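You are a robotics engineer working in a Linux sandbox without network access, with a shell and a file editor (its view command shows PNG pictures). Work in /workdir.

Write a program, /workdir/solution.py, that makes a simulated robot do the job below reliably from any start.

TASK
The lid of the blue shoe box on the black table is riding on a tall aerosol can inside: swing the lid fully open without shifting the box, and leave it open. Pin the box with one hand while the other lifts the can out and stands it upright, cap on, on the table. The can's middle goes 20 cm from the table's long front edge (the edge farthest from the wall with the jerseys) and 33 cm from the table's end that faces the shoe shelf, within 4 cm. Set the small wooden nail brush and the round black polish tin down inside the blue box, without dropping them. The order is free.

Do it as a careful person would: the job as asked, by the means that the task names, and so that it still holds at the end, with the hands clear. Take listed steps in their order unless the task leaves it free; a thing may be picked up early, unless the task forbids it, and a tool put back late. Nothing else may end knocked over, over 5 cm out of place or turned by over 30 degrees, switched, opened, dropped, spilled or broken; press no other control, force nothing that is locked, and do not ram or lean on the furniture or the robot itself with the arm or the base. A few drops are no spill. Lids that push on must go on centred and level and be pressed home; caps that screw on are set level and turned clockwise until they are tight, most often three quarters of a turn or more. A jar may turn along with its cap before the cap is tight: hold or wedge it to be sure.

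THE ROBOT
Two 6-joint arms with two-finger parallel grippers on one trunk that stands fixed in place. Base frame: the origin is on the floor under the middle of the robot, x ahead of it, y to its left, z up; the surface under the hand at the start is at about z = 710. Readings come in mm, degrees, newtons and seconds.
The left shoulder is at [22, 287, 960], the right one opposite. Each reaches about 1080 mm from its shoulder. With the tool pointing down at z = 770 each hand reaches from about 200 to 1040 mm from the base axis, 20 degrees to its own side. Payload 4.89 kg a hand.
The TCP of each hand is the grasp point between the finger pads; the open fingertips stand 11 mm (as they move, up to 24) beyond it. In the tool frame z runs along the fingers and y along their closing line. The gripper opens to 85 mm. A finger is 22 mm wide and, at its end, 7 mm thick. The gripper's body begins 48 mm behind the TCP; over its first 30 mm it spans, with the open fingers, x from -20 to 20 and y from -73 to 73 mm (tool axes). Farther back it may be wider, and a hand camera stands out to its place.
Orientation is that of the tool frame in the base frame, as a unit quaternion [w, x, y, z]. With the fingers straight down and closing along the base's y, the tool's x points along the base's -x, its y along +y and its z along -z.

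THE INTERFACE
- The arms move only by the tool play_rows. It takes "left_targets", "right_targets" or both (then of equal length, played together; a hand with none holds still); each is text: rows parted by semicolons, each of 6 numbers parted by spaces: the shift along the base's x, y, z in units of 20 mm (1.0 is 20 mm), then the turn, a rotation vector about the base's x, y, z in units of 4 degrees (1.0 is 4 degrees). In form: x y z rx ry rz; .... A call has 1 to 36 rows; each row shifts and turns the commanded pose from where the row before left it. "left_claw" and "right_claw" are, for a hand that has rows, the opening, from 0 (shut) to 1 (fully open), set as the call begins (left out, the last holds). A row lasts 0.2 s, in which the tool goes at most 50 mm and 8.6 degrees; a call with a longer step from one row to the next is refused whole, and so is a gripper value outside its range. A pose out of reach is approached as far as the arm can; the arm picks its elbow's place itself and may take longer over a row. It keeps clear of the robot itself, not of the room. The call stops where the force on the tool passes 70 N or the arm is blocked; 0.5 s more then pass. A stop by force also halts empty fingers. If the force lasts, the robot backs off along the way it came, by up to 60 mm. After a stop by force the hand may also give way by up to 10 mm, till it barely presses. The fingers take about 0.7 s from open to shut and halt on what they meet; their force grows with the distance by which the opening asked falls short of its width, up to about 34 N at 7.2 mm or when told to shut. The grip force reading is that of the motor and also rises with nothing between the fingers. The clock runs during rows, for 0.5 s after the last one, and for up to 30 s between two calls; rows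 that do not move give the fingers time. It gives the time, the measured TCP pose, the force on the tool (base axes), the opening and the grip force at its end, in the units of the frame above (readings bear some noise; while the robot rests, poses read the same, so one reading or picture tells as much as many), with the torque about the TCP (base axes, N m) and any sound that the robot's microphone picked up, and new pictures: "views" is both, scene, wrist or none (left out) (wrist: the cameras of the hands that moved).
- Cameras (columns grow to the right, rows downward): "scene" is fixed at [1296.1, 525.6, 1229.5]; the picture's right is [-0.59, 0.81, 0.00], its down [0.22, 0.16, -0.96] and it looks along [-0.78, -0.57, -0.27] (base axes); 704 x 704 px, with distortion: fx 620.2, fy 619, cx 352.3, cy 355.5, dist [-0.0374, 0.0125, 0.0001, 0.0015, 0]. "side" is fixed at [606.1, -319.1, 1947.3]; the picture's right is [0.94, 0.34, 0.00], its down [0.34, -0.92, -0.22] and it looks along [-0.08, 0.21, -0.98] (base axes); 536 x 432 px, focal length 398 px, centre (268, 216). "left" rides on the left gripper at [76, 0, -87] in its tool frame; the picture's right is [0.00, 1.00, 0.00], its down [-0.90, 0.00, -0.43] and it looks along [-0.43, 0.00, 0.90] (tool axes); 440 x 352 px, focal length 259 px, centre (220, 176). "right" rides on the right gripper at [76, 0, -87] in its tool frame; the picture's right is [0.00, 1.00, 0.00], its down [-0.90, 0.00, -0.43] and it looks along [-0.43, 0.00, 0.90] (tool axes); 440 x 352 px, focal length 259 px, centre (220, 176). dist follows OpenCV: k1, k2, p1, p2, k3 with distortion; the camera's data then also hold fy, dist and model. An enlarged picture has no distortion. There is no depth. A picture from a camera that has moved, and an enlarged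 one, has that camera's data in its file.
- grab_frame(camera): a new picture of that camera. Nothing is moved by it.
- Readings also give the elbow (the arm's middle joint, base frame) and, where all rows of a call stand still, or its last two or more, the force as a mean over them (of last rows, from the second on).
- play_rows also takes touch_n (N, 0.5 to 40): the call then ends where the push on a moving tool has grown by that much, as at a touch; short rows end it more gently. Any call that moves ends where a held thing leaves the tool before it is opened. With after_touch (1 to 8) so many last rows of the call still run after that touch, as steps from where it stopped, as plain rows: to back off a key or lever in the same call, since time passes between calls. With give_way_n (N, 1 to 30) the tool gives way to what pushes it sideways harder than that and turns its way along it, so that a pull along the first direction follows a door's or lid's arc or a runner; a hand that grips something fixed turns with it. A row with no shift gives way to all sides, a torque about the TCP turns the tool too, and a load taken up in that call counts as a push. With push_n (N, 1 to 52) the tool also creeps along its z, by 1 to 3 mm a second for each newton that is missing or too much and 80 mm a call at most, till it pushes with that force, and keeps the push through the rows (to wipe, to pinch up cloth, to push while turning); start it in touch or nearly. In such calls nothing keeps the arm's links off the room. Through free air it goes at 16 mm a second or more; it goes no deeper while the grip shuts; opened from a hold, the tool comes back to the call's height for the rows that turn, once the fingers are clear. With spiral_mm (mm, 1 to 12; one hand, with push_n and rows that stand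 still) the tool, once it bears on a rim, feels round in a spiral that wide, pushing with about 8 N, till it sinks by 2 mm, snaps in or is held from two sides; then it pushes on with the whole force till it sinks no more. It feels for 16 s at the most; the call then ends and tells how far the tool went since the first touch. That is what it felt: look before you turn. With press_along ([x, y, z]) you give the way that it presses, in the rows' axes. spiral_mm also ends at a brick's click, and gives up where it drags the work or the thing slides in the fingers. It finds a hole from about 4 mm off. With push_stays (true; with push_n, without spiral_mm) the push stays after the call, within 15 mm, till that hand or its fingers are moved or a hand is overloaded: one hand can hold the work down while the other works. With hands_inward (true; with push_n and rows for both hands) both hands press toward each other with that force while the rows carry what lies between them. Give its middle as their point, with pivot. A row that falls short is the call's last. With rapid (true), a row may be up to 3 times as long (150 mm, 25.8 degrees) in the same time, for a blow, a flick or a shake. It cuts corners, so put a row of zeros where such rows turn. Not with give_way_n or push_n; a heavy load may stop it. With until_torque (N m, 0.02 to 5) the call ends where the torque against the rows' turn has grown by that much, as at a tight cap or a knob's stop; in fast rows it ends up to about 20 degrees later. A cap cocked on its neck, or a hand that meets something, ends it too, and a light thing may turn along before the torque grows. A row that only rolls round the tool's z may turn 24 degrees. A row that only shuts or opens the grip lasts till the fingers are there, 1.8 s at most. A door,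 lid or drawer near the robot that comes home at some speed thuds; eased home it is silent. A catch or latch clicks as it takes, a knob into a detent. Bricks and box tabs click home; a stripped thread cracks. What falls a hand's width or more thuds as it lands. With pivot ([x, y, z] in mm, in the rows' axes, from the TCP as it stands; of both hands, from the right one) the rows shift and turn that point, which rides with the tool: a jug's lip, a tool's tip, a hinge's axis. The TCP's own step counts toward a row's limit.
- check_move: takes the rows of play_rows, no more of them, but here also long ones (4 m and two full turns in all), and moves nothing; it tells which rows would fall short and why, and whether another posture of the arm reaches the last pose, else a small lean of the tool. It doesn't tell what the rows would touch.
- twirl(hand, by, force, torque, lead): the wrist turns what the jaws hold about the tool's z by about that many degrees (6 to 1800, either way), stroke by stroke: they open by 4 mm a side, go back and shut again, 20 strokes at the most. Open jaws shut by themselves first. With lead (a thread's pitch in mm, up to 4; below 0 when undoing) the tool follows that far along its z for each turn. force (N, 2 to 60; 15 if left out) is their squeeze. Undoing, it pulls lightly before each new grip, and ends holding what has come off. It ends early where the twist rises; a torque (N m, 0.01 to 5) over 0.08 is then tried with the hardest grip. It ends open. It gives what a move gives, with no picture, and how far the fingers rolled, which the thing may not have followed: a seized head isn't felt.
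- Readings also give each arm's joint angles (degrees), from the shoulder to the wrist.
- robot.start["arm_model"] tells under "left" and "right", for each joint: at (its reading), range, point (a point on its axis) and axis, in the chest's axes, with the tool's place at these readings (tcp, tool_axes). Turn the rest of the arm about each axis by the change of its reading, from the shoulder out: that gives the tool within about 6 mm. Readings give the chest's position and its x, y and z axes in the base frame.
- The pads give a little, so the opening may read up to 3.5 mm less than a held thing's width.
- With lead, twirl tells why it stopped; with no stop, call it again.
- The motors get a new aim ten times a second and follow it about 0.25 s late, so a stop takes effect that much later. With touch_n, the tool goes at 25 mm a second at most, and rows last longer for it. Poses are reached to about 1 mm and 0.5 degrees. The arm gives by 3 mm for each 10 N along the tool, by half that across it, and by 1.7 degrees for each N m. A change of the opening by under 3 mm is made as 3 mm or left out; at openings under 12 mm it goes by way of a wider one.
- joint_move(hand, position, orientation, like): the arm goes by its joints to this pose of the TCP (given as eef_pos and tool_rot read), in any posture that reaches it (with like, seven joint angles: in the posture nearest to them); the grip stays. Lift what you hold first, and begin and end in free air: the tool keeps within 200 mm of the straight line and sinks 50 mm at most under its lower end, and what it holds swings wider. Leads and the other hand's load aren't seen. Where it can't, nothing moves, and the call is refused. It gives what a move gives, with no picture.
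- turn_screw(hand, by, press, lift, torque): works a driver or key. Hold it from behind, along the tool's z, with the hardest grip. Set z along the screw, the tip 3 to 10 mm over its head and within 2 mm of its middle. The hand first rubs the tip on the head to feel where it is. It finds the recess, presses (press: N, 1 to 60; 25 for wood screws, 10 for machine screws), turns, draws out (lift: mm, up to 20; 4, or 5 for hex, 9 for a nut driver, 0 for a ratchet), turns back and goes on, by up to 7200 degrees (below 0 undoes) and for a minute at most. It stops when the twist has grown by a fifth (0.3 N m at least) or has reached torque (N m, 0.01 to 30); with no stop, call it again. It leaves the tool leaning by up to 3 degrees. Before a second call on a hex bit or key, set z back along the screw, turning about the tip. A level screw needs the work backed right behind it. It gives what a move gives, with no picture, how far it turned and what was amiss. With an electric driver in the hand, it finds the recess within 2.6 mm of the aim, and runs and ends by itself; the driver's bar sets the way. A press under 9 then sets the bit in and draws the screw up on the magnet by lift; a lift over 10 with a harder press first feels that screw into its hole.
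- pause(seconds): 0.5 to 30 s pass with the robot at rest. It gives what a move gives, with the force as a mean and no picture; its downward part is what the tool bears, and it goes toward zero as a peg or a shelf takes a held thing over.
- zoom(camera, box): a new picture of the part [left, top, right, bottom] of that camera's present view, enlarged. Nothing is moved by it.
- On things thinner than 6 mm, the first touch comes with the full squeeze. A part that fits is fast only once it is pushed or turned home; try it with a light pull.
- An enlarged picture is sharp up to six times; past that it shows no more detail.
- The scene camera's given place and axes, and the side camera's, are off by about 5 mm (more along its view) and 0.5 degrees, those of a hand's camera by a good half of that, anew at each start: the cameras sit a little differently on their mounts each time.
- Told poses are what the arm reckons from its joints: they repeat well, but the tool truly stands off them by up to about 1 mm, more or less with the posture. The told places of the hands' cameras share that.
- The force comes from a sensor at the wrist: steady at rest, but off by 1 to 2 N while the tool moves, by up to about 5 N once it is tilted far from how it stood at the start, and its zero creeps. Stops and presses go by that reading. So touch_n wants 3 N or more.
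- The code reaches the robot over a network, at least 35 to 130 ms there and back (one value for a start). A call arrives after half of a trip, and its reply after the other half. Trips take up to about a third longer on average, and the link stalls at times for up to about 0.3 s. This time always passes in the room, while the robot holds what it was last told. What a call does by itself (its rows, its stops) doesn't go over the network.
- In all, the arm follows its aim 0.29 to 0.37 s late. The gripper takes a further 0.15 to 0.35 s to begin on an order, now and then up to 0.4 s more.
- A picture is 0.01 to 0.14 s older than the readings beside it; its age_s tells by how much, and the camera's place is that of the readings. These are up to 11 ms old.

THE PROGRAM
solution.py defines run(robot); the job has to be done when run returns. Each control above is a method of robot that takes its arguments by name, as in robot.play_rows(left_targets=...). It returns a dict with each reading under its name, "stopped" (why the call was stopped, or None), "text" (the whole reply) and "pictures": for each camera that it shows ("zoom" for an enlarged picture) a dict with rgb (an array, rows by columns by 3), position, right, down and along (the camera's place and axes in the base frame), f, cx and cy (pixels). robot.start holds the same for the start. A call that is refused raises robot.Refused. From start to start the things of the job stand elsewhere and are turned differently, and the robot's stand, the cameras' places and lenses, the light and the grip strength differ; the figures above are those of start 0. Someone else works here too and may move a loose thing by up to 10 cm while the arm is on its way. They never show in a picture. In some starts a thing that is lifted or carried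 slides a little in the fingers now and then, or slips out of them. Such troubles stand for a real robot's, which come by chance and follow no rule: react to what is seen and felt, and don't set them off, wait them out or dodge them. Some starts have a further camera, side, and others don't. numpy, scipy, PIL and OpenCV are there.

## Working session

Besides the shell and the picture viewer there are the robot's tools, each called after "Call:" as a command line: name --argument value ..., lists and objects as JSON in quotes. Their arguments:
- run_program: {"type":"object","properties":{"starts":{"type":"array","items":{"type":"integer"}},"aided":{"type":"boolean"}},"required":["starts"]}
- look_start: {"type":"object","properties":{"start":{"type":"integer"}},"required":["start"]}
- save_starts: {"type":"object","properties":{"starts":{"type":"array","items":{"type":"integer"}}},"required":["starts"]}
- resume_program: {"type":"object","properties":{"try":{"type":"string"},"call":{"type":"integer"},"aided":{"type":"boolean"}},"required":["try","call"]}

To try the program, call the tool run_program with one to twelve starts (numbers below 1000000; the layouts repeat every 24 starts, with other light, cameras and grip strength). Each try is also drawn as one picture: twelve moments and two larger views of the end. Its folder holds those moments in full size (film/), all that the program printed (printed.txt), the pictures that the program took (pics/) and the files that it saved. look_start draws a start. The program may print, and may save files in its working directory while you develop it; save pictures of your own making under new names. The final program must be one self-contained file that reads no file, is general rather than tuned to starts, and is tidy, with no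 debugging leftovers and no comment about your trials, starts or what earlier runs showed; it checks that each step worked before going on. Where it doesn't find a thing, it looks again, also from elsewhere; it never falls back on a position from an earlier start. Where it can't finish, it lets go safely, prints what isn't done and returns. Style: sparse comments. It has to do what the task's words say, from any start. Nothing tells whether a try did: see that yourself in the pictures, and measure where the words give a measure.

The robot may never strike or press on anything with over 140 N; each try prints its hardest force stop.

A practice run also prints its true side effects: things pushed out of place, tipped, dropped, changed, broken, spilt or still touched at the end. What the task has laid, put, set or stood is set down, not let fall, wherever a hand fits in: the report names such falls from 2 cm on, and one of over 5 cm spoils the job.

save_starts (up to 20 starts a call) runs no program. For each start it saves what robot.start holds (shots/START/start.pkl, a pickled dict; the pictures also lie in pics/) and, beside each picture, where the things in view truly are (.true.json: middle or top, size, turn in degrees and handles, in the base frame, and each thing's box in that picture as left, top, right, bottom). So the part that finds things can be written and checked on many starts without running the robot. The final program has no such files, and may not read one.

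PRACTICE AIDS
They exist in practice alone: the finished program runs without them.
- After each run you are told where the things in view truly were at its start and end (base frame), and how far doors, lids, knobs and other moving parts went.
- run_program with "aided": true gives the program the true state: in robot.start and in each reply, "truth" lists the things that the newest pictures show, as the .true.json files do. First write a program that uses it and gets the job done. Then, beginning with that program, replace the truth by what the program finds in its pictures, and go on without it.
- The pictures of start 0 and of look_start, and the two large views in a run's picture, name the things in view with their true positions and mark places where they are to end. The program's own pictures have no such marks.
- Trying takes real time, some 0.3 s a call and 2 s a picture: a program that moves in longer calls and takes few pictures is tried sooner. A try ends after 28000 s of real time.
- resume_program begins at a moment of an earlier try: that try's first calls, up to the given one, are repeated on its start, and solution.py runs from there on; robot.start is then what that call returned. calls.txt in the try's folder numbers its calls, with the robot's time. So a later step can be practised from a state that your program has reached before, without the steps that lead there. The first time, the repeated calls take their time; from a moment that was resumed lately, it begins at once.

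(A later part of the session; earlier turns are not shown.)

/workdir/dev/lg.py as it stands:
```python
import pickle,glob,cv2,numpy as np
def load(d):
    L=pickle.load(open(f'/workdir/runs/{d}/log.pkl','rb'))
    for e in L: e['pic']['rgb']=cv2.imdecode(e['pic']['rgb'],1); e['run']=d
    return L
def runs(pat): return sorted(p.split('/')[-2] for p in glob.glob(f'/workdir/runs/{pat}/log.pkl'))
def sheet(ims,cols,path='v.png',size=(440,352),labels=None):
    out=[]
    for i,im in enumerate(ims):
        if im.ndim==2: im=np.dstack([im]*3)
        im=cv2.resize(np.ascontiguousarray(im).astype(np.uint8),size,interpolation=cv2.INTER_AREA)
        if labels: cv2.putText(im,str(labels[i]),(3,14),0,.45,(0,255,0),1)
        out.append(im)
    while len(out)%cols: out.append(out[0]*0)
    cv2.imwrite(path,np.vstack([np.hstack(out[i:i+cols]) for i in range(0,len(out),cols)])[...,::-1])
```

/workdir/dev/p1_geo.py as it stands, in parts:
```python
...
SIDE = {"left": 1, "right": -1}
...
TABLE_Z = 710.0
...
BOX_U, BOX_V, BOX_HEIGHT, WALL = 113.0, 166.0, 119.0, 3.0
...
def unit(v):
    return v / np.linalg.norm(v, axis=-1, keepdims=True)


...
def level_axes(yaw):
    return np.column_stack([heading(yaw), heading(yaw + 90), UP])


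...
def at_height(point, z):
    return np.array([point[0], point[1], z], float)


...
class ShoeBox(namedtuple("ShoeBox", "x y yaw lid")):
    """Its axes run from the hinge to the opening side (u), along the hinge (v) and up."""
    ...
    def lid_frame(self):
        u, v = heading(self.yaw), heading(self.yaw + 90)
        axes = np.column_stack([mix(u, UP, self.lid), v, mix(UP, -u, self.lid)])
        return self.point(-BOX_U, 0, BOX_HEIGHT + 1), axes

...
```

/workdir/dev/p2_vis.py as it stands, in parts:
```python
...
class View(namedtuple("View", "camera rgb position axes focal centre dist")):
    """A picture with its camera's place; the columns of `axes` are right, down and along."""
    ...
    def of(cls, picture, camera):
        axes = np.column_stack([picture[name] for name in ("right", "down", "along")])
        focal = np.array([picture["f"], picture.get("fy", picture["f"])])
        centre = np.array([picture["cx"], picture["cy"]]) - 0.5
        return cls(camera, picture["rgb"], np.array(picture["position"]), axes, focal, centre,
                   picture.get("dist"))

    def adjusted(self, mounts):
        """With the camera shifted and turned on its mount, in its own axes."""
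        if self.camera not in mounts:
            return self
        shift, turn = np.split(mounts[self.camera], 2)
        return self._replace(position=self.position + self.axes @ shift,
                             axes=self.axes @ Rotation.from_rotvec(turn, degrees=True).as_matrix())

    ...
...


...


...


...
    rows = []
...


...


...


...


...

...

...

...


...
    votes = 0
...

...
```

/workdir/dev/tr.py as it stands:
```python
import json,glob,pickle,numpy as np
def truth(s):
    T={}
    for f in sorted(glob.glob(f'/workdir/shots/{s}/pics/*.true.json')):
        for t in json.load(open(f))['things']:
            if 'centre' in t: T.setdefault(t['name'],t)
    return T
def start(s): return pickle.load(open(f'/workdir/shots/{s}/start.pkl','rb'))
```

View /workdir/dev/v.png

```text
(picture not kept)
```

```bash
cd /workdir/dev
cat >> p2_vis.py <<'E'

    def project(self, points):
        local = (points - self.position) @ self.axes
        x, y = np.moveaxis(local[..., :2] / np.maximum(local[..., 2:], 1e-3), -1, 0)
        if self.dist is not None:
            k1, k2, p1, p2, k3 = self.dist
            r = np.minimum(x * x + y * y, 2)
            gain = 1 + r * (k1 + r * (k2 + r * k3))
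            x, y = (x * gain + 2 * p1 * x * y + p2 * (r + 2 * x * x),
                    y * gain + 2 * p2 * x * y + p1 * (r + 2 * y * y))
        return np.stack([x, y], -1) * self.focal + self.centre

    def rays(self, pixels):
        flat = (pixels - self.centre) / self.focal
        if self.dist is not None:
            flat = cv2.undistortPoints(flat[:, None], np.eye(3), np.asarray(self.dist, float))[:, 0]
        return np.column_stack([flat, np.ones(len(flat))]) @ self.axes.T

    def shows(self, pixels):
        """Whether the pixels lie in the picture and off the hand's own open fingers."""
        inside = ((pixels > 2) & (pixels < np.array(self.rgb.shape[1::-1]) - 3)).all(-1)
        if self.camera not in SIDE:
            return inside
        x, y = np.moveaxis((pixels - self.centre) / self.focal, -1, 0)
        return inside & ((y < 0.12) | (np.abs(x) < 0.3)) & (y < 0.6)


def sample(image, pixels):
    x, y = np.moveaxis(np.clip(pixels, -1e4, 1e4).astype(np.float32), -1, 0)
    return cv2.remap(image, x, y, cv2.INTER_LINEAR, borderMode=cv2.BORDER_REPLICATE)


def channels(rgb, blur=0.7):
    return np.moveaxis(cv2.GaussianBlur(rgb.astype(np.float32), (0, 0), blur), -1, 0)


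def warmth(rgb):
    red, green, blue = channels(rgb)
    return (red + green) / 2 - blue


def blueness(rgb):
    red, green, blue = np.log(channels(rgb, 1.5) + 8)
    return blue - (red + green) / 2


def yellowness(rgb):
    red, green, blue = channels(rgb)
    return (3 * green - red - 2 * blue) / (red + green + 40)


def find_edges(image, pixels, normals, reach):
    """The steepest rise of the image along each normal: its place and its height."""
    steps = np.arange(-reach - 1.5, reach + 1.75, 0.5)
    profile = sample(image, pixels[:, None] + steps[:, None] * normals[:, None])
    profile = ndimage.gaussian_filter1d(profile, 1.0, axis=1, mode="nearest")
    rise = profile[:, 4:] - profile[:, :-4]
    peak = rise[:, 1:-1].argmax(1) + 1
    before, top, after = (rise[np.arange(len(rise)), peak + k] for k in (-1, 0, 1))
    fine = np.clip((after - before) / np.maximum(2 * top - before - after, 1e-6) / 4, -0.25, 0.25)
    return pixels + (steps[peak + 2] + fine)[:, None] * normals, top


def plane_grid(low, high, z, pitch):
    x, y = np.meshgrid(*(np.arange(a, b, pitch) for a, b in zip(low, high)), indexing="ij")
    return np.stack([x, y, np.full(x.shape, z)], -1)


# ---------------------------------------------------------------- finding the box

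# The body and the lid are trays: (low corner, high corner, which of the two is on the open side).
TRAYS = [(np.array([-BOX_U, -BOX_V, 0]), np.array([BOX_U, BOX_V, BOX_HEIGHT]), 1),
         (np.array([0, -LID_V, -LID_BELOW]), np.array([LID_LENGTH, LID_V, LID_ABOVE]), 0)]
FACES = [(part, axis, side) for part, axis, side in product((0, 1), (0, 1, 2), (0, 1))
         if (axis, side) != (2, TRAYS[part][2])]


def tray_frames(box):
    return [(box.point(0, 0, 0), level_axes(box.yaw)), box.lid_frame()]


def cast(box, origin, rays):
    """What each ray meets (-1 the blue outside, 1 the plain inside, 0 nothing), and how far."""
    met, depth = np.zeros(len(rays)), np.full(len(rays), np.inf)
    local = [((origin - base) @ axes, (rays @ axes).T) for base, axes in tray_frames(box)]
    for part, axis, side in FACES:
        (start, along), tray = local[part], TRAYS[part]
        reach = (tray[side][axis] - start[axis]) / (along[axis] + 1e-12)
        hit = (reach > 0) & (reach < depth)
        for other in (axis - 1, axis - 2):
            value = start[other] + reach * along[other]
            hit &= (value > tray[0][other]) & (value < tray[1][other])
        depth[hit] = reach[hit]
        met[hit] = -1 if (start[axis] > tray[side][axis]) == side else 1
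    return met, depth


def face_borders():
    """Rows of tray, point, direction and inward normal along the border of every face."""
    rows = []
    for (part, axis, side), swap, end in product(FACES, (1, 2), (0, 1)):
        tray, running, fixed = TRAYS[part], (axis + swap) % 3, (axis - swap) % 3
        for value in np.arange(tray[0][running] + 6, tray[1][running] - 5, 8):
            point = np.zeros(3)
            point[[axis, running, fixed]] = tray[side][axis], value, tray[end][fixed]
            rows.append(np.r_[part, point, np.eye(3)[running], np.eye(3)[axis] * (1 - 2 * side)])
    rows = np.array(rows)
    return rows[np.unique(rows[:, :7], axis=0, return_index=True)[1]]


BORDERS = face_borders()


def on_trays(box, parts, points):
    body, lid = (base + points @ axes.T for base, axes in tray_frames(box))
    return np.where(parts[:, None] > 0, lid, body)


def box_edges(box, view):
    """The borders at which the view should change colour, with normals toward the warmer side."""
    parts, (points, directions, inward) = BORDERS[:, 0], np.hsplit(BORDERS[:, 1:], 3)
    world = on_trays(box, parts, points)
    pixels = view.project(world)
    tangents = view.project(on_trays(box, parts, points + directions)) - pixels
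    normals = unit(tangents[:, ::-1] * [1, -1] + 1e-9)
    ahead, behind = (cast(box, view.position, view.rays(pixels + k * normals))[0] for k in (3, -3))
    keep = (ahead != behind) & view.shows(pixels)
    keep &= cast(box, view.position, world - view.position)[1] > 0.999
    points = points + WALL * inward * (np.maximum(ahead, behind) > 0)[:, None]
    return parts[keep], points[keep], (normals * np.sign(ahead - behind)[:, None])[keep]


def match_box(box, view, image, reach):
    """The box's borders with the edges found near them; the last item tells which are clear."""
    parts, points, normals = box_edges(box, view)
    if not len(parts):
        return parts, points, normals, normals, np.zeros(0, bool)
    found, height = find_edges(image, view.project(on_trays(box, parts, points)), normals, reach)
    return parts, points, normals, found, height > 7


def box_misfit(box, view, parts, points, normals, found):
    return ((view.project(on_trays(box, parts, points)) - found) * normals).sum(1)


def box_support(box, views, images):
    """The share of the body's borders, and of the lid's, that the views show in their place."""
    seen, expected = np.zeros(2), np.full(2, 10.0)
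    for view, image in zip(views, images):
        *match, clear = match_box(box, view, image, 5)
        good = clear & (np.abs(box_misfit(box, view, *match)) < 2.5)
        seen += np.bincount(match[0][good].astype(int), minlength=2)
        expected += np.bincount(match[0].astype(int), minlength=2)
    return seen / expected


def fit_box(box, views, loose=(), reaches=(14, 8, 4, 3)):
    """Fit the box to the views' edges, together with the mounts of the loose cameras."""
    images = [warmth(view.rgb) for view in views]
    spread = np.ravel([np.repeat([3.0, 0.3] if name in SIDE else [6.0, 0.5], 3) for name in loose])

    def unpack(values):
        mounts = dict(zip(loose, values[4:].reshape(-1, 6)))
        return ShoeBox(*values[:4]), [view.adjusted(mounts) for view in views], mounts

    def residuals(values, matches, scale):
        trial, moved, _ = unpack(values)
        off = np.concatenate([box_misfit(trial, view, *match) for view, match in zip(moved, matches)])
        return np.r_[np.sign(off) * scale * np.sqrt(np.log1p((off / scale) ** 2)), values[4:] / spread]

    values = np.r_[box, np.zeros(len(spread))]
    for reach in reaches:
        box, moved, _ = unpack(values)
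        matches = [match_box(box, view, image, reach) for view, image in zip(moved, images)]
        matches = [[item[clear] for item in match] for *match, clear in matches]
        values = least_squares(residuals, values, args=(matches, reach / 5), max_nfev=12,
                               x_scale=np.r_[3, 3, 1, 1, spread]).x
    box, moved, mounts = unpack(values)
    return box, box_support(box, moved, images), mounts


def rough_box(views, lid):
    """The box's place and turn that best explain the blue in the views."""
    masks = [(blueness(view.rgb) > 0.2).astype(np.float32) for view in views]
    votes = 0
    for (view, mask), height in product(zip(views, masks), (60, 120, 180)):
        grid = plane_grid((350, -600), (1100, 600), TABLE_Z + height, 10)
        pixels = view.project(grid)
        votes = votes + sample(mask, pixels) * view.shows(pixels)
    middle = grid.reshape(-1, 3)[ndimage.gaussian_filter(votes, 7).argmax(), :2]

    probes = []
    for view, mask in zip(views, masks):
        target = at_height(middle, TABLE_Z + BOX_HEIGHT)
        scale = view.focal / np.linalg.norm(target - view.position)
        pixels = view.project(target) + plane_grid((-350, -350), (351, 351), 0, 14)[..., :2] * scale
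        shown = view.shows(pixels)
        if shown.any():
            probes.append((view.position, view.rays(pixels[shown]), sample(mask, pixels)[shown] - 0.4))

    def agreement(box):
        return sum(blue[cast(box, origin, rays)[0] < 0].sum() for origin, rays, blue in probes)

    def climb(box, steps):
        score = agreement(box)
        for step in steps:
            for change in np.vstack([np.eye(3, 4), -np.eye(3, 4)]) * [step, step, step / 4, 0]:
                trial = ShoeBox(*(box + change))
                score, box = max((score, box), (agreement(trial), trial))
        return score, box

    starts = sorted(climb(ShoeBox(*middle, yaw, lid), (32, 32, 16)) for yaw in range(0, 360, 30))
    return max(climb(box, (16, 16, 8, 8, 4)) for _, box in starts[-3:])[1]
E
cat > t_box.py <<'E'
import sys,time
exec(open('p1_geo.py').read()+open('p2_vis.py').read())
from lg import *
from tr import *
np.set_printoptions(precision=1,suppress=True,linewidth=200)
def tb(T): b=T['shoe box']; return ShoeBox(*b['centre'][:2],b['yaw'],T['shoe box lid']['now'])
def err(a,b): e=np.array(a)-np.array(b); e[2]=(e[2]+180)%360-180; return e
def V(e): return View.of(e['pic'],e['camera'])
if __name__=='__main__':
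  for d in runs('00[79]*'):
    L=load(d); T=L[0]['truth']
    E=[e for e in L if e['where'].startswith('survey') or e['n']==0]
    t0=time.time(); r=rough_box([V(e) for e in E if e['n']<7 and e['camera']!='side' and (e['n'] or e['camera'] in SIDE)],33); t1=time.time()
    b,sup,m=fit_box(r,[V(e) for e in E if e['camera'] in SIDE],list(SIDE))
    print(d,err(r,tb(T)),err(b,tb(T)),np.round(sup*100),m['left'],m['right'],round(t1-t0,1),round(time.time()-t1,1))
E
python3 t_box.py
```

```text
007_start3 [-8.   0.   0.  -0.3] [-1.5 -1.  -0.2 -0. ] [81. 94.] [ 1.8 -0.7 -1.   0.2 -0.1 -0.1] [ 3.   3.1 -3.3  0.3  0.2 -0.2] 0.5 1.2
009_start1 [-3.  -4.   1.  -0.3] [-1.1 -1.9  0.3  0.1] [82. 95.] [ 1.5  5.5  3.9 -0.  -0.1  0.1] [ 5.8  1.2 -1.5  0.1 -0.6  0.1] 0.6 1.4
009_start14 [ 5.  -3.   0.  -0.3] [ 0.6  1.3 -0.2  0.3] [95. 95.] [ 0.2 -1.4 -4.3  0.2  0.2 -0. ] [ 3.   0.8 -1.   0.3 -0.2 -0.1] 1.0 1.2
009_start20 [ 0.  -2.  -1.  -0.3] [-0.6 -0.4 -0.4  0.2] [96. 97.] [ 1.  -1.9  0.8 -0.1 -0.2  0.1] [ 3.9  3.7 -1.2 -0.  -0.2 -0.2] 0.6 2.3
009_start21 [-1.   0.   0.  -0.3] [-0.9  0.3  0.1 -0.4] [79. 94.] [-2.5  3.  -4.1  0.3  0.2  0.2] [ 2.6  2.9 -1.   0.2  0.2  0.2] 0.9 2.1
009_start27 [ 0.  -6.  -1.  -0.3] [-1.1  0.5 -0.2  0.1] [80. 93.] [ 1.4  1.9  3.8  0.   0.2 -0.1] [ 0.3  3.3 -6.8  0.2 -0.3 -0.4] 0.6 1.0
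009_start4 [-4.   3.  -1.  -0.3] [-2.  -0.5 -0.1 -0.2] [85. 97.] [-1.8  1.6  1.6  0.4 -0.3 -0.2] [ 4.4  2.8  2.2  0.1 -0.2  0.1] 0.6 1.9
```

```bash
cd /workdir; ls -la . dev runs; wc -l dev/*.py
```

```text
.:
total 72
drwxr-xr-x  8 agent agent  4096 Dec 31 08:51 .
drwxr-xr-x 22 root  root   4096 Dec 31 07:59 ..
drwxr-xr-x  2 agent agent  4096 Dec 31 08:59 __pycache__
drwxr-xr-x  2 agent agent  4096 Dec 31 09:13 dev
drwxr-xr-x  2 agent agent  4096 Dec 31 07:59 pics
drwxr-xr-x 14 agent agent  4096 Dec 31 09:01 runs
drwxr-xr-x 26 agent agent  4096 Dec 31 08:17 shots
-rw-r--r--  1 agent agent 35821 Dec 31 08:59 solution.py
drwxr-xr-x  3 agent agent  4096 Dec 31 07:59 start0

dev:
total 19492
drwxr-xr-x 2 agent agent    4096 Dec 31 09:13 .
drwxr-xr-x 8 agent agent    4096 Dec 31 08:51 ..
-rw-r--r-- 1 agent agent    3004 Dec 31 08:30 base.py
-rw-r--r-- 1 agent agent     432 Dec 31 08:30 cage.py
-rw-r--r-- 1 agent agent    1120 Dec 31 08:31 e1.py
-rw-r--r-- 1 agent agent    1209 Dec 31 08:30 e2.py
-rw-r--r-- 1 agent agent     474 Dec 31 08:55 e3.py
-rw-r--r-- 1 agent agent     787 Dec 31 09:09 lg.py
-rw-r--r-- 1 agent agent 2707008 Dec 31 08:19 m_left0.png
-rw-r--r-- 1 agent agent 2699265 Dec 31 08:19 m_left1.png
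-rw-r--r-- 1 agent agent 2672408 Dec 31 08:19 m_right0.png
-rw-r--r-- 1 agent agent 2578982 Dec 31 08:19 m_right1.png
-rw-r--r-- 1 agent agent 2809372 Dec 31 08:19 m_scene0.png
-rw-r--r-- 1 agent agent 2915756 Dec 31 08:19 m_scene1.png
-rwxr-xr-x 1 agent agent     230 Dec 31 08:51 mk.sh
-rw-r--r-- 1 agent agent    9322 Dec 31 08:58 p1_geo.py
-rw-r--r-- 1 agent agent   10862 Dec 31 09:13 p2_vis.py
-rw-r--r-- 1 agent agent   11673 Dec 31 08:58 p3_plan.py
-rw-r--r-- 1 agent agent   11305 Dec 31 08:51 p4_job.py
-rw-r--r-- 1 agent agent     792 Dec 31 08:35 rect.py
-rw-r--r-- 1 agent agent    2455 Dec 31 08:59 spy.py
-rw-r--r-- 1 agent agent     840 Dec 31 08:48 t2.py
-rw-r--r-- 1 agent agent     871 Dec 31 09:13 t_box.py
-rw-r--r-- 1 agent agent     732 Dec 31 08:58 t_lid.py
-rw-r--r-- 1 agent agent    1827 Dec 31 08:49 t_plan.py
-rw-r--r-- 1 agent agent     324 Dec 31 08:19 tr.py
-rw-r--r-- 1 agent agent 3449654 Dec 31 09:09 v.png

runs:
total 56
drwxr-xr-x 14 agent agent 4096 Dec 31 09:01 .
drwxr-xr-x  8 agent agent 4096 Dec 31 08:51 ..
drwxr-xr-x  3 agent agent 4096 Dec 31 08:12 002_start1
drwxr-xr-x  4 agent agent 4096 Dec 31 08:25 004_start0
drwxr-xr-x  4 agent agent 4096 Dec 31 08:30 005_start0
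drwxr-xr-x  4 agent agent 4096 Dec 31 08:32 006_start0
drwxr-xr-x  4 agent agent 4096 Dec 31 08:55 007_start3
drwxr-xr-x  4 agent agent 4096 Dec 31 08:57 008_start3
drwxr-xr-x  4 agent agent 4096 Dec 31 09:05 009_start1
drwxr-xr-x  4 agent agent 4096 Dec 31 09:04 009_start14
drwxr-xr-x  4 agent agent 4096 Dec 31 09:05 009_start20
drwxr-xr-x  4 agent agent 4096 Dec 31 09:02 009_start21
drwxr-xr-x  4 agent agent 4096 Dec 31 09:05 009_start27
drwxr-xr-x  4 agent agent 4096 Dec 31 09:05 009_start4
   68 dev/base.py
    7 dev/cage.py
   20 dev/e1.py
   12 dev/e2.py
    8 dev/e3.py
   15 dev/lg.py
  247 dev/p1_geo.py
  235 dev/p2_vis.py
  245 dev/p3_plan.py
  244 dev/p4_job.py
   14 dev/rect.py
   44 dev/spy.py
   14 dev/t2.py
   15 dev/t_box.py
   11 dev/t_lid.py
   25 dev/t_plan.py
    8 dev/tr.py
 1232 total
```

```bash
cd /workdir/dev; cat p1_geo.py; cat mk.sh
```

```text
"""Open the shoe box, stand its can on the table, and set the brush and the tin down in it.

Lengths are in mm and angles in degrees. A pose is a pair (position, rotation matrix).
"""
from collections import namedtuple
from itertools import product

import cv2
import numpy as np
from scipy import ndimage
from scipy.optimize import least_squares
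from scipy.spatial.transform import Rotation

AHEAD, LEFT, UP = np.eye(3)
SIDE = {"left": 1, "right": -1}
OTHER = {"left": "right", "right": "left"}
FULL_OPENING = 85.0

TABLE_Z = 710.0
TABLE_LENGTH = 1300.0
GOAL_FROM_FRONT, GOAL_FROM_END, GOAL_TOLERANCE = 200.0, 330.0, 40.0

BOX_U, BOX_V, BOX_HEIGHT, WALL = 113.0, 166.0, 119.0, 3.0
LID_LENGTH, LID_V, LID_BELOW, LID_ABOVE = 231.0, 170.0, 42.0, 2.0
LID_OPEN = 165.0
CAP_HEIGHT = 52.0

Shape = namedtuple("Shape", "length width height rounding")
SHAPES = {
    "can": Shape(57.0, 57.0, 216.0, 28.5),
    "tin": Shape(74.0, 74.0, 23.0, 37.0),
    "brush": Shape(95.0, 36.0, 34.0, 12.0),
}
Place = namedtuple("Place", "foot yaw")
Solid = namedtuple("Solid", "centre axes half rounding", defaults=[0.0])


class Trouble(Exception):
    """A step that could not be done."""


# ---------------------------------------------------------------- geometry

def unit(v):
    return v / np.linalg.norm(v, axis=-1, keepdims=True)


def mix(a, b, angle):
    return np.cos(np.radians(angle)) * a + np.sin(np.radians(angle)) * b


def heading(yaw):
    return mix(AHEAD, LEFT, yaw)


def level_axes(yaw):
    return np.column_stack([heading(yaw), heading(yaw + 90), UP])


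def tool_axes(along, closing):
    along = unit(along)
    closing = unit(closing - (closing @ along) * along)
    return np.column_stack([np.cross(closing, along), closing, along])


def downward(yaw, tilt=0.0):
    """Fingers down, tilted toward the heading `yaw`, which is also where the camera faces."""
    return tool_axes(mix(-UP, heading(yaw), tilt), heading(yaw + 90))


def at_height(point, z):
    return np.array([point[0], point[1], z], float)


def raised(pose, by):
    return pose[0] + by * UP, pose[1]


def backed(pose, by):
    return pose[0] - by * pose[1][:, 2], pose[1]


def turn_between(a, b):
    return Rotation.from_matrix(b @ a.T).as_rotvec(degrees=True)


def trace(poses, step=30.0, turn=7.0):
    """The poses, with more between them so that no step exceeds the given shift and turn."""
    path = [poses[0]]
    for (p0, r0), (p1, r1) in zip(poses, poses[1:]):
        spin = turn_between(r0, r1)
        count = int(np.ceil(max(np.linalg.norm(p1 - p0) / step, np.linalg.norm(spin) / turn, 1)))
        parts = np.arange(1, count + 1)[:, None] / count
        turns = Rotation.from_rotvec(parts * spin, degrees=True).as_matrix()
        path += zip(p0 + parts * (p1 - p0), turns @ r0)
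    return path


def block(low, high, origin=np.zeros(3), axes=np.eye(3)):
    low, high = np.array(low, float), np.array(high, float)
    return Solid(origin + axes @ (low + high) / 2, axes, np.abs(high - low) / 2)


def solid_of(name, place):
    length, width, height, rounding = SHAPES[name]
    half = np.array([length / 2 - rounding, width / 2 - rounding, height / 2])
    return Solid(place.foot + height / 2 * UP, level_axes(place.yaw), half, rounding)


def distance_to(solid, points):
    beyond = np.maximum(np.abs((points - solid.centre) @ solid.axes) - solid.half, 0)
    across = np.maximum(np.hypot(beyond[..., 0], beyond[..., 1]) - solid.rounding, 0)
    return np.hypot(across, beyond[..., 2])


class ShoeBox(namedtuple("ShoeBox", "x y yaw lid")):
    """Its axes run from the hinge to the opening side (u), along the hinge (v) and up."""

    def point(self, u, v, height):
        return at_height(self, TABLE_Z) + level_axes(self.yaw) @ [u, v, height]

    def lid_frame(self):
        u, v = heading(self.yaw), heading(self.yaw + 90)
        axes = np.column_stack([mix(u, UP, self.lid), v, mix(UP, -u, self.lid)])
        return self.point(-BOX_U, 0, BOX_HEIGHT + 1), axes

    def lid_solid(self):
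        return block([0, -LID_V, -LID_BELOW], [LID_LENGTH, LID_V, LID_ABOVE], *self.lid_frame())

    def walls(self):
        frame = self.point(0, 0, 0), level_axes(self.yaw)
        return [block([s * u, s * v, 0], [s * BOX_U, s * BOX_V, BOX_HEIGHT], *frame)
                for s in (1, -1) for u, v in ((BOX_U - WALL, -BOX_V), (-BOX_U, BOX_V - WALL))]

    def holds(self, point):
        u, v, _ = (point - self.point(0, 0, 0)) @ level_axes(self.yaw)
        return abs(u) < BOX_U and abs(v) < BOX_V


def room_solids(corner):
    """The robot's stand, and the zones at the back of the table where cartons are kept."""
    origin = at_height(corner, TABLE_Z)
    return [
        block([-100, -580, 0], [200, 580, 800]),
        block([-100, -45, 800], [60, 45, 1800]),
        block([542, -550, 0], [1300, -240, 135], origin),
        block([542, -1090, 0], [1300, -760, 162], origin),
    ]


# ---------------------------------------------------------------- the arms

UPPER_ARM, FOREARM, WRIST_OFFSET, WRIST_LINK, TOOL_LENGTH = 425.0, 392.0, 134.0, 100.0, 242.0
JOINT_LOW = np.array([-100.0, -60.0, 18.0, 20.0, 20.0, -170.0])
JOINT_HIGH = np.array([100.0, 100.0, 150.0, 255.0, 138.0, 170.0])


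def arm_base(hand):
    return np.array([60.0, 420.0 * SIDE[hand], 960.0])


def posture(hand, path):
    """Elbow-up joint angles at each pose (NaN out of reach), and points along the links."""
    s, base = SIDE[hand], arm_base(hand)
    tips, axes = (np.array(part) for part in zip(*path))
    x, y, z = axes.transpose(2, 0, 1)
    wrist = tips - TOOL_LENGTH * z - base
    with np.errstate(invalid="ignore"):
        pan = np.arctan2(wrist[:, 1], wrist[:, 0])
        pan += s * np.arcsin(WRIST_OFFSET / np.hypot(wrist[:, 0], wrist[:, 1]))
        out = heading(np.degrees(pan)[:, None])
        inward = s * np.cross(out, UP)
        dip = np.arctan2(-z[:, 2], (z * out).sum(1))
        link = mix(UP, out, np.degrees(dip)[:, None])
        end = wrist - WRIST_LINK * link - WRIST_OFFSET * inward
        elbow = np.arccos(((end ** 2).sum(1) - UPPER_ARM ** 2 - FOREARM ** 2)
                          / (2 * UPPER_ARM * FOREARM))
        bend = np.arccos((z * inward).sum(1))
    lift = np.arctan2((end * out).sum(1), end[:, 2])
    lift -= np.arctan2(FOREARM * np.sin(elbow), UPPER_ARM + FOREARM * np.cos(elbow))
    roll = s * np.arctan2(-(y * link).sum(1), -(x * link).sum(1))
    joints = np.degrees([-s * pan, lift, elbow, lift + elbow + np.pi / 2 - dip, bend, roll]).T

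    knee = UPPER_ARM * mix(UP, out, np.degrees(lift)[:, None])
    links = [k * knee + 138 * inward for k in np.linspace(0.4, 1, 5)]
    links += [knee + k * (end - knee) for k in np.linspace(0, 1, 9)]
    links += [end + k * inward for k in (-15, 60)]
    links += [wrist - k * link for k in (120, 60)] + [wrist - k * z for k in (20, -25)]
    radii = np.array([72.0] * 6 + [50.0] * 14)
    return joints, base + np.stack(links, 1), radii


def axes_at(hand, joints):
    s = SIDE[hand]
    pan, lift, elbow, nod, bend, roll = joints
    arm = Rotation.from_euler("ZYX", [-s * pan, lift + elbow - nod, s * (bend - 90)], degrees=True)
    return arm.as_matrix() @ downward(s * roll)


def joint_room(joints):
    """At each pose, the least angle left to a joint's limit; negative out of reach."""
    return np.nan_to_num(np.minimum(joints - JOINT_LOW, JOINT_HIGH - joints).min(1), nan=-90.0)


def fingertip(opening):
    """How far the fingertips stand beyond the TCP."""
    return np.sqrt(57.2 ** 2 - (opening / 2 - 5) ** 2) - 32.3


def hand_spheres(opening):
    """Rows of x, y, z and radius in the tool frame that cover the gripper and its camera."""
    tip, pad = fingertip(opening), opening / 2
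    spheres = [(79, 0, -106, 26), (52, 0, -125, 16), (58, 0, -155, 16)]
    spheres += [(0, 0, z, 42) for z in (-125, -155, -185)]
    spheres += [(-44, y, z, 17) for y in (-12, 12) for z in (-105, -128)]
    spheres += [(0, y, z, 21) for y in (-53, -27, 0, 27, 53) for z in (-68, -90)]
    for x, y in product((1, -1), repeat=2):
        spheres += [(7.5 * x, y * (pad + 3.5), tip - 3.5, 4), (6 * x, y * (pad + 6), tip - 17, 6),
                    (6 * x, y * (pad + 7), tip - 31, 7), (12 * x, y * pad, tip - 51, 8),
                    (6 * x, y * (pad + 16), tip - 52, 15)]
    return np.array(spheres, float)


def placed(spheres, path):
    tips, axes = (np.array(part) for part in zip(*path))
    return tips[:, None] + spheres[:, :3] @ axes.transpose(0, 2, 1)


def swept(hand, path, spheres):
    joints, links, radii = posture(hand, path)
    return joints, np.hstack([links, placed(spheres, path)]), np.r_[radii, spheres[:, 3]]


def gaps_to(solids, centres, radii):
    """At each pose, the least gap to the solids and, but for the fingers, to the table."""
    bulky = radii > 20
    gaps = [(distance_to(solid, centres) - radii).min(1) for solid in solids]
    gaps.append((centres[:, bulky, 2] - radii[bulky]).min(1) - TABLE_Z)
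    return np.nan_to_num(np.min(gaps, 0), nan=-50.0)


def clearance(hand, path, solids, spheres):
    """The least gap along a path; -inf if the arm can't follow it."""
    joints, centres, radii = swept(hand, path, spheres)
    if joint_room(joints).min() < 0 or np.abs(np.diff(joints, axis=0)).max(initial=0) > 60:
        return -np.inf
    return gaps_to(solids, centres, radii).min()
#!/bin/sh
cd /workdir/dev
if [ "$1" = final ]; then cat p1_geo.py p2_vis.py p3_plan.py p4_job.py > ../solution.py; else cat p1_geo.py p2_vis.py p3_plan.py p4_job.py spy.py > ../solution.py; fi
python3 -m py_compile ../solution.py
```

```bash
cd /workdir/dev; cat p2_vis.py
```

```text
# ---------------------------------------------------------------- pictures

class View(namedtuple("View", "camera rgb position axes focal centre dist")):
    """A picture with its camera's place; the columns of `axes` are right, down and along."""

    @classmethod
    def of(cls, picture, camera):
        axes = np.column_stack([picture[name] for name in ("right", "down", "along")])
        focal = np.array([picture["f"], picture.get("fy", picture["f"])])
        centre = np.array([picture["cx"], picture["cy"]]) - 0.5
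        return cls(camera, picture["rgb"], np.array(picture["position"]), axes, focal, centre,
                   picture.get("dist"))

    def adjusted(self, mounts):
        """With the camera shifted and turned on its mount, in its own axes."""
        if self.camera not in mounts:
            return self
        shift, turn = np.split(mounts[self.camera], 2)
        return self._replace(position=self.position + self.axes @ shift,
                             axes=self.axes @ Rotation.from_rotvec(turn, degrees=True).as_matrix())

    def project(self, points):
        local = (points - self.position) @ self.axes
        x, y = np.moveaxis(local[..., :2] / np.maximum(local[..., 2:], 1e-3), -1, 0)
        if self.dist is not None:
            k1, k2, p1, p2, k3 = self.dist
            r = np.minimum(x * x + y * y, 2)
            gain = 1 + r * (k1 + r * (k2 + r * k3))
            x, y = (x * gain + 2 * p1 * x * y + p2 * (r + 2 * x * x),
                    y * gain + 2 * p2 * x * y + p1 * (r + 2 * y * y))
        return np.stack([x, y], -1) * self.focal + self.centre

    def rays(self, pixels):
        flat = (pixels - self.centre) / self.focal
        if self.dist is not None:
            flat = cv2.undistortPoints(flat[:, None], np.eye(3), np.asarray(self.dist, float))[:, 0]
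        return np.column_stack([flat, np.ones(len(flat))]) @ self.axes.T

    def shows(self, pixels):
        """Whether the pixels lie in the picture and off the hand's own open fingers."""
        inside = ((pixels > 2) & (pixels < np.array(self.rgb.shape[1::-1]) - 3)).all(-1)
        if self.camera not in SIDE:
            return inside
        x, y = np.moveaxis((pixels - self.centre) / self.focal, -1, 0)
        return inside & ((y < 0.12) | (np.abs(x) < 0.3)) & (y < 0.6)


def sample(image, pixels):
    x, y = np.moveaxis(np.clip(pixels, -1e4, 1e4).astype(np.float32), -1, 0)
    return cv2.remap(image, x, y, cv2.INTER_LINEAR, borderMode=cv2.BORDER_REPLICATE)


def channels(rgb, blur=0.7):
    return np.moveaxis(cv2.GaussianBlur(rgb.astype(np.float32), (0, 0), blur), -1, 0)


def warmth(rgb):
    red, green, blue = channels(rgb)
    return (red + green) / 2 - blue


def blueness(rgb):
    red, green, blue = np.log(channels(rgb, 1.5) + 8)
    return blue - (red + green) / 2


def yellowness(rgb):
    red, green, blue = channels(rgb)
    return (3 * green - red - 2 * blue) / (red + green + 40)


def find_edges(image, pixels, normals, reach):
    """The steepest rise of the image along each normal: its place and its height."""
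    steps = np.arange(-reach - 1.5, reach + 1.75, 0.5)
    profile = sample(image, pixels[:, None] + steps[:, None] * normals[:, None])
    profile = ndimage.gaussian_filter1d(profile, 1.0, axis=1, mode="nearest")
    rise = profile[:, 4:] - profile[:, :-4]
    peak = rise[:, 1:-1].argmax(1) + 1
    before, top, after = (rise[np.arange(len(rise)), peak + k] for k in (-1, 0, 1))
    fine = np.clip((after - before) / np.maximum(2 * top - before - after, 1e-6) / 4, -0.25, 0.25)
    return pixels + (steps[peak + 2] + fine)[:, None] * normals, top


def plane_grid(low, high, z, pitch):
    x, y = np.meshgrid(*(np.arange(a, b, pitch) for a, b in zip(low, high)), indexing="ij")
    return np.stack([x, y, np.full(x.shape, z)], -1)


# ---------------------------------------------------------------- finding the box

# The body and the lid are trays: (low corner, high corner, which of the two is on the open side).
TRAYS = [(np.array([-BOX_U, -BOX_V, 0]), np.array([BOX_U, BOX_V, BOX_HEIGHT]), 1),
         (np.array([0, -LID_V, -LID_BELOW]), np.array([LID_LENGTH, LID_V, LID_ABOVE]), 0)]
FACES = [(part, axis, side) for part, axis, side in product((0, 1), (0, 1, 2), (0, 1))
         if (axis, side) != (2, TRAYS[part][2])]


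def tray_frames(box):
    return [(box.point(0, 0, 0), level_axes(box.yaw)), box.lid_frame()]


def cast(box, origin, rays):
    """What each ray meets (-1 the blue outside, 1 the plain inside, 0 nothing), and how far."""
    met, depth = np.zeros(len(rays)), np.full(len(rays), np.inf)
    local = [((origin - base) @ axes, (rays @ axes).T) for base, axes in tray_frames(box)]
    for part, axis, side in FACES:
        (start, along), tray = local[part], TRAYS[part]
        reach = (tray[side][axis] - start[axis]) / (along[axis] + 1e-12)
        hit = (reach > 0) & (reach < depth)
        for other in (axis - 1, axis - 2):
            value = start[other] + reach * along[other]
            hit &= (value > tray[0][other]) & (value < tray[1][other])
        depth[hit] = reach[hit]
        met[hit] = -1 if (start[axis] > tray[side][axis]) == side else 1
    return met, depth


def face_borders():
    """Rows of tray, point, direction and inward normal along the border of every face."""
    rows = []
    for (part, axis, side), swap, end in product(FACES, (1, 2), (0, 1)):
        tray, running, fixed = TRAYS[part], (axis + swap) % 3, (axis - swap) % 3
        for value in np.arange(tray[0][running] + 6, tray[1][running] - 5, 8):
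            point = np.zeros(3)
            point[[axis, running, fixed]] = tray[side][axis], value, tray[end][fixed]
            rows.append(np.r_[part, point, np.eye(3)[running], np.eye(3)[axis] * (1 - 2 * side)])
    rows = np.array(rows)
    return rows[np.unique(rows[:, :7], axis=0, return_index=True)[1]]


BORDERS = face_borders()


def on_trays(box, parts, points):
    body, lid = (base + points @ axes.T for base, axes in tray_frames(box))
    return np.where(parts[:, None] > 0, lid, body)


def box_edges(box, view):
    """The borders at which the view should change colour, with normals toward the warmer side."""
    parts, (points, directions, inward) = BORDERS[:, 0], np.hsplit(BORDERS[:, 1:], 3)
    world = on_trays(box, parts, points)
    pixels = view.project(world)
    tangents = view.project(on_trays(box, parts, points + directions)) - pixels
    normals = unit(tangents[:, ::-1] * [1, -1] + 1e-9)
    ahead, behind = (cast(box, view.position, view.rays(pixels + k * normals))[0] for k in (3, -3))
    keep = (ahead != behind) & view.shows(pixels)
    keep &= cast(box, view.position, world - view.position)[1] > 0.999
    points = points + WALL * inward * (np.maximum(ahead, behind) > 0)[:, None]
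    return parts[keep], points[keep], (normals * np.sign(ahead - behind)[:, None])[keep]


def match_box(box, view, image, reach):
    """The box's borders with the edges found near them; the last item tells which are clear."""
    parts, points, normals = box_edges(box, view)
    if not len(parts):
        return parts, points, normals, normals, np.zeros(0, bool)
    found, height = find_edges(image, view.project(on_trays(box, parts, points)), normals, reach)
    return parts, points, normals, found, height > 7


def box_misfit(box, view, parts, points, normals, found):
    return ((view.project(on_trays(box, parts, points)) - found) * normals).sum(1)


def box_support(box, views, images):
    """The share of the body's borders, and of the lid's, that the views show in their place."""
    seen, expected = np.zeros(2), np.full(2, 10.0)
    for view, image in zip(views, images):
        *match, clear = match_box(box, view, image, 5)
        good = clear & (np.abs(box_misfit(box, view, *match)) < 2.5)
        seen += np.bincount(match[0][good].astype(int), minlength=2)
        expected += np.bincount(match[0].astype(int), minlength=2)
    return seen / expected


def fit_box(box, views, loose=(), reaches=(14, 8, 4, 3)):
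    """Fit the box to the views' edges, together with the mounts of the loose cameras."""
    images = [warmth(view.rgb) for view in views]
    spread = np.ravel([np.repeat([3.0, 0.3] if name in SIDE else [6.0, 0.5], 3) for name in loose])

    def unpack(values):
        mounts = dict(zip(loose, values[4:].reshape(-1, 6)))
        return ShoeBox(*values[:4]), [view.adjusted(mounts) for view in views], mounts

    def residuals(values, matches, scale):
        trial, moved, _ = unpack(values)
        off = np.concatenate([box_misfit(trial, view, *match) for view, match in zip(moved, matches)])
        return np.r_[np.sign(off) * scale * np.sqrt(np.log1p((off / scale) ** 2)), values[4:] / spread]

    values = np.r_[box, np.zeros(len(spread))]
    for reach in reaches:
        box, moved, _ = unpack(values)
        matches = [match_box(box, view, image, reach) for view, image in zip(moved, images)]
        matches = [[item[clear] for item in match] for *match, clear in matches]
        values = least_squares(residuals, values, args=(matches, reach / 5), max_nfev=12,
                               x_scale=np.r_[3, 3, 1, 1, spread]).x
    box, moved, mounts = unpack(values)
    return box, box_support(box, moved, images), mounts


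def rough_box(views, lid):
    """The box's place and turn that best explain the blue in the views."""
    masks = [(blueness(view.rgb) > 0.2).astype(np.float32) for view in views]
    votes = 0
    for (view, mask), height in product(zip(views, masks), (60, 120, 180)):
        grid = plane_grid((350, -600), (1100, 600), TABLE_Z + height, 10)
        pixels = view.project(grid)
        votes = votes + sample(mask, pixels) * view.shows(pixels)
    middle = grid.reshape(-1, 3)[ndimage.gaussian_filter(votes, 7).argmax(), :2]

    probes = []
    for view, mask in zip(views, masks):
        target = at_height(middle, TABLE_Z + BOX_HEIGHT)
        scale = view.focal / np.linalg.norm(target - view.position)
        pixels = view.project(target) + plane_grid((-350, -350), (351, 351), 0, 14)[..., :2] * scale
        shown = view.shows(pixels)
        if shown.any():
            probes.append((view.position, view.rays(pixels[shown]), sample(mask, pixels)[shown] - 0.4))

    def agreement(box):
        return sum(blue[cast(box, origin, rays)[0] < 0].sum() for origin, rays, blue in probes)

    def climb(box, steps):
        score = agreement(box)
        for step in steps:
            for change in np.vstack([np.eye(3, 4), -np.eye(3, 4)]) * [step, step, step / 4, 0]:
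                trial = ShoeBox(*(box + change))
                score, box = max((score, box), (agreement(trial), trial))
        return score, box

    starts = sorted(climb(ShoeBox(*middle, yaw, lid), (32, 32, 16)) for yaw in range(0, 360, 30))
    return max(climb(box, (16, 16, 8, 8, 4)) for _, box in starts[-3:])[1]
```

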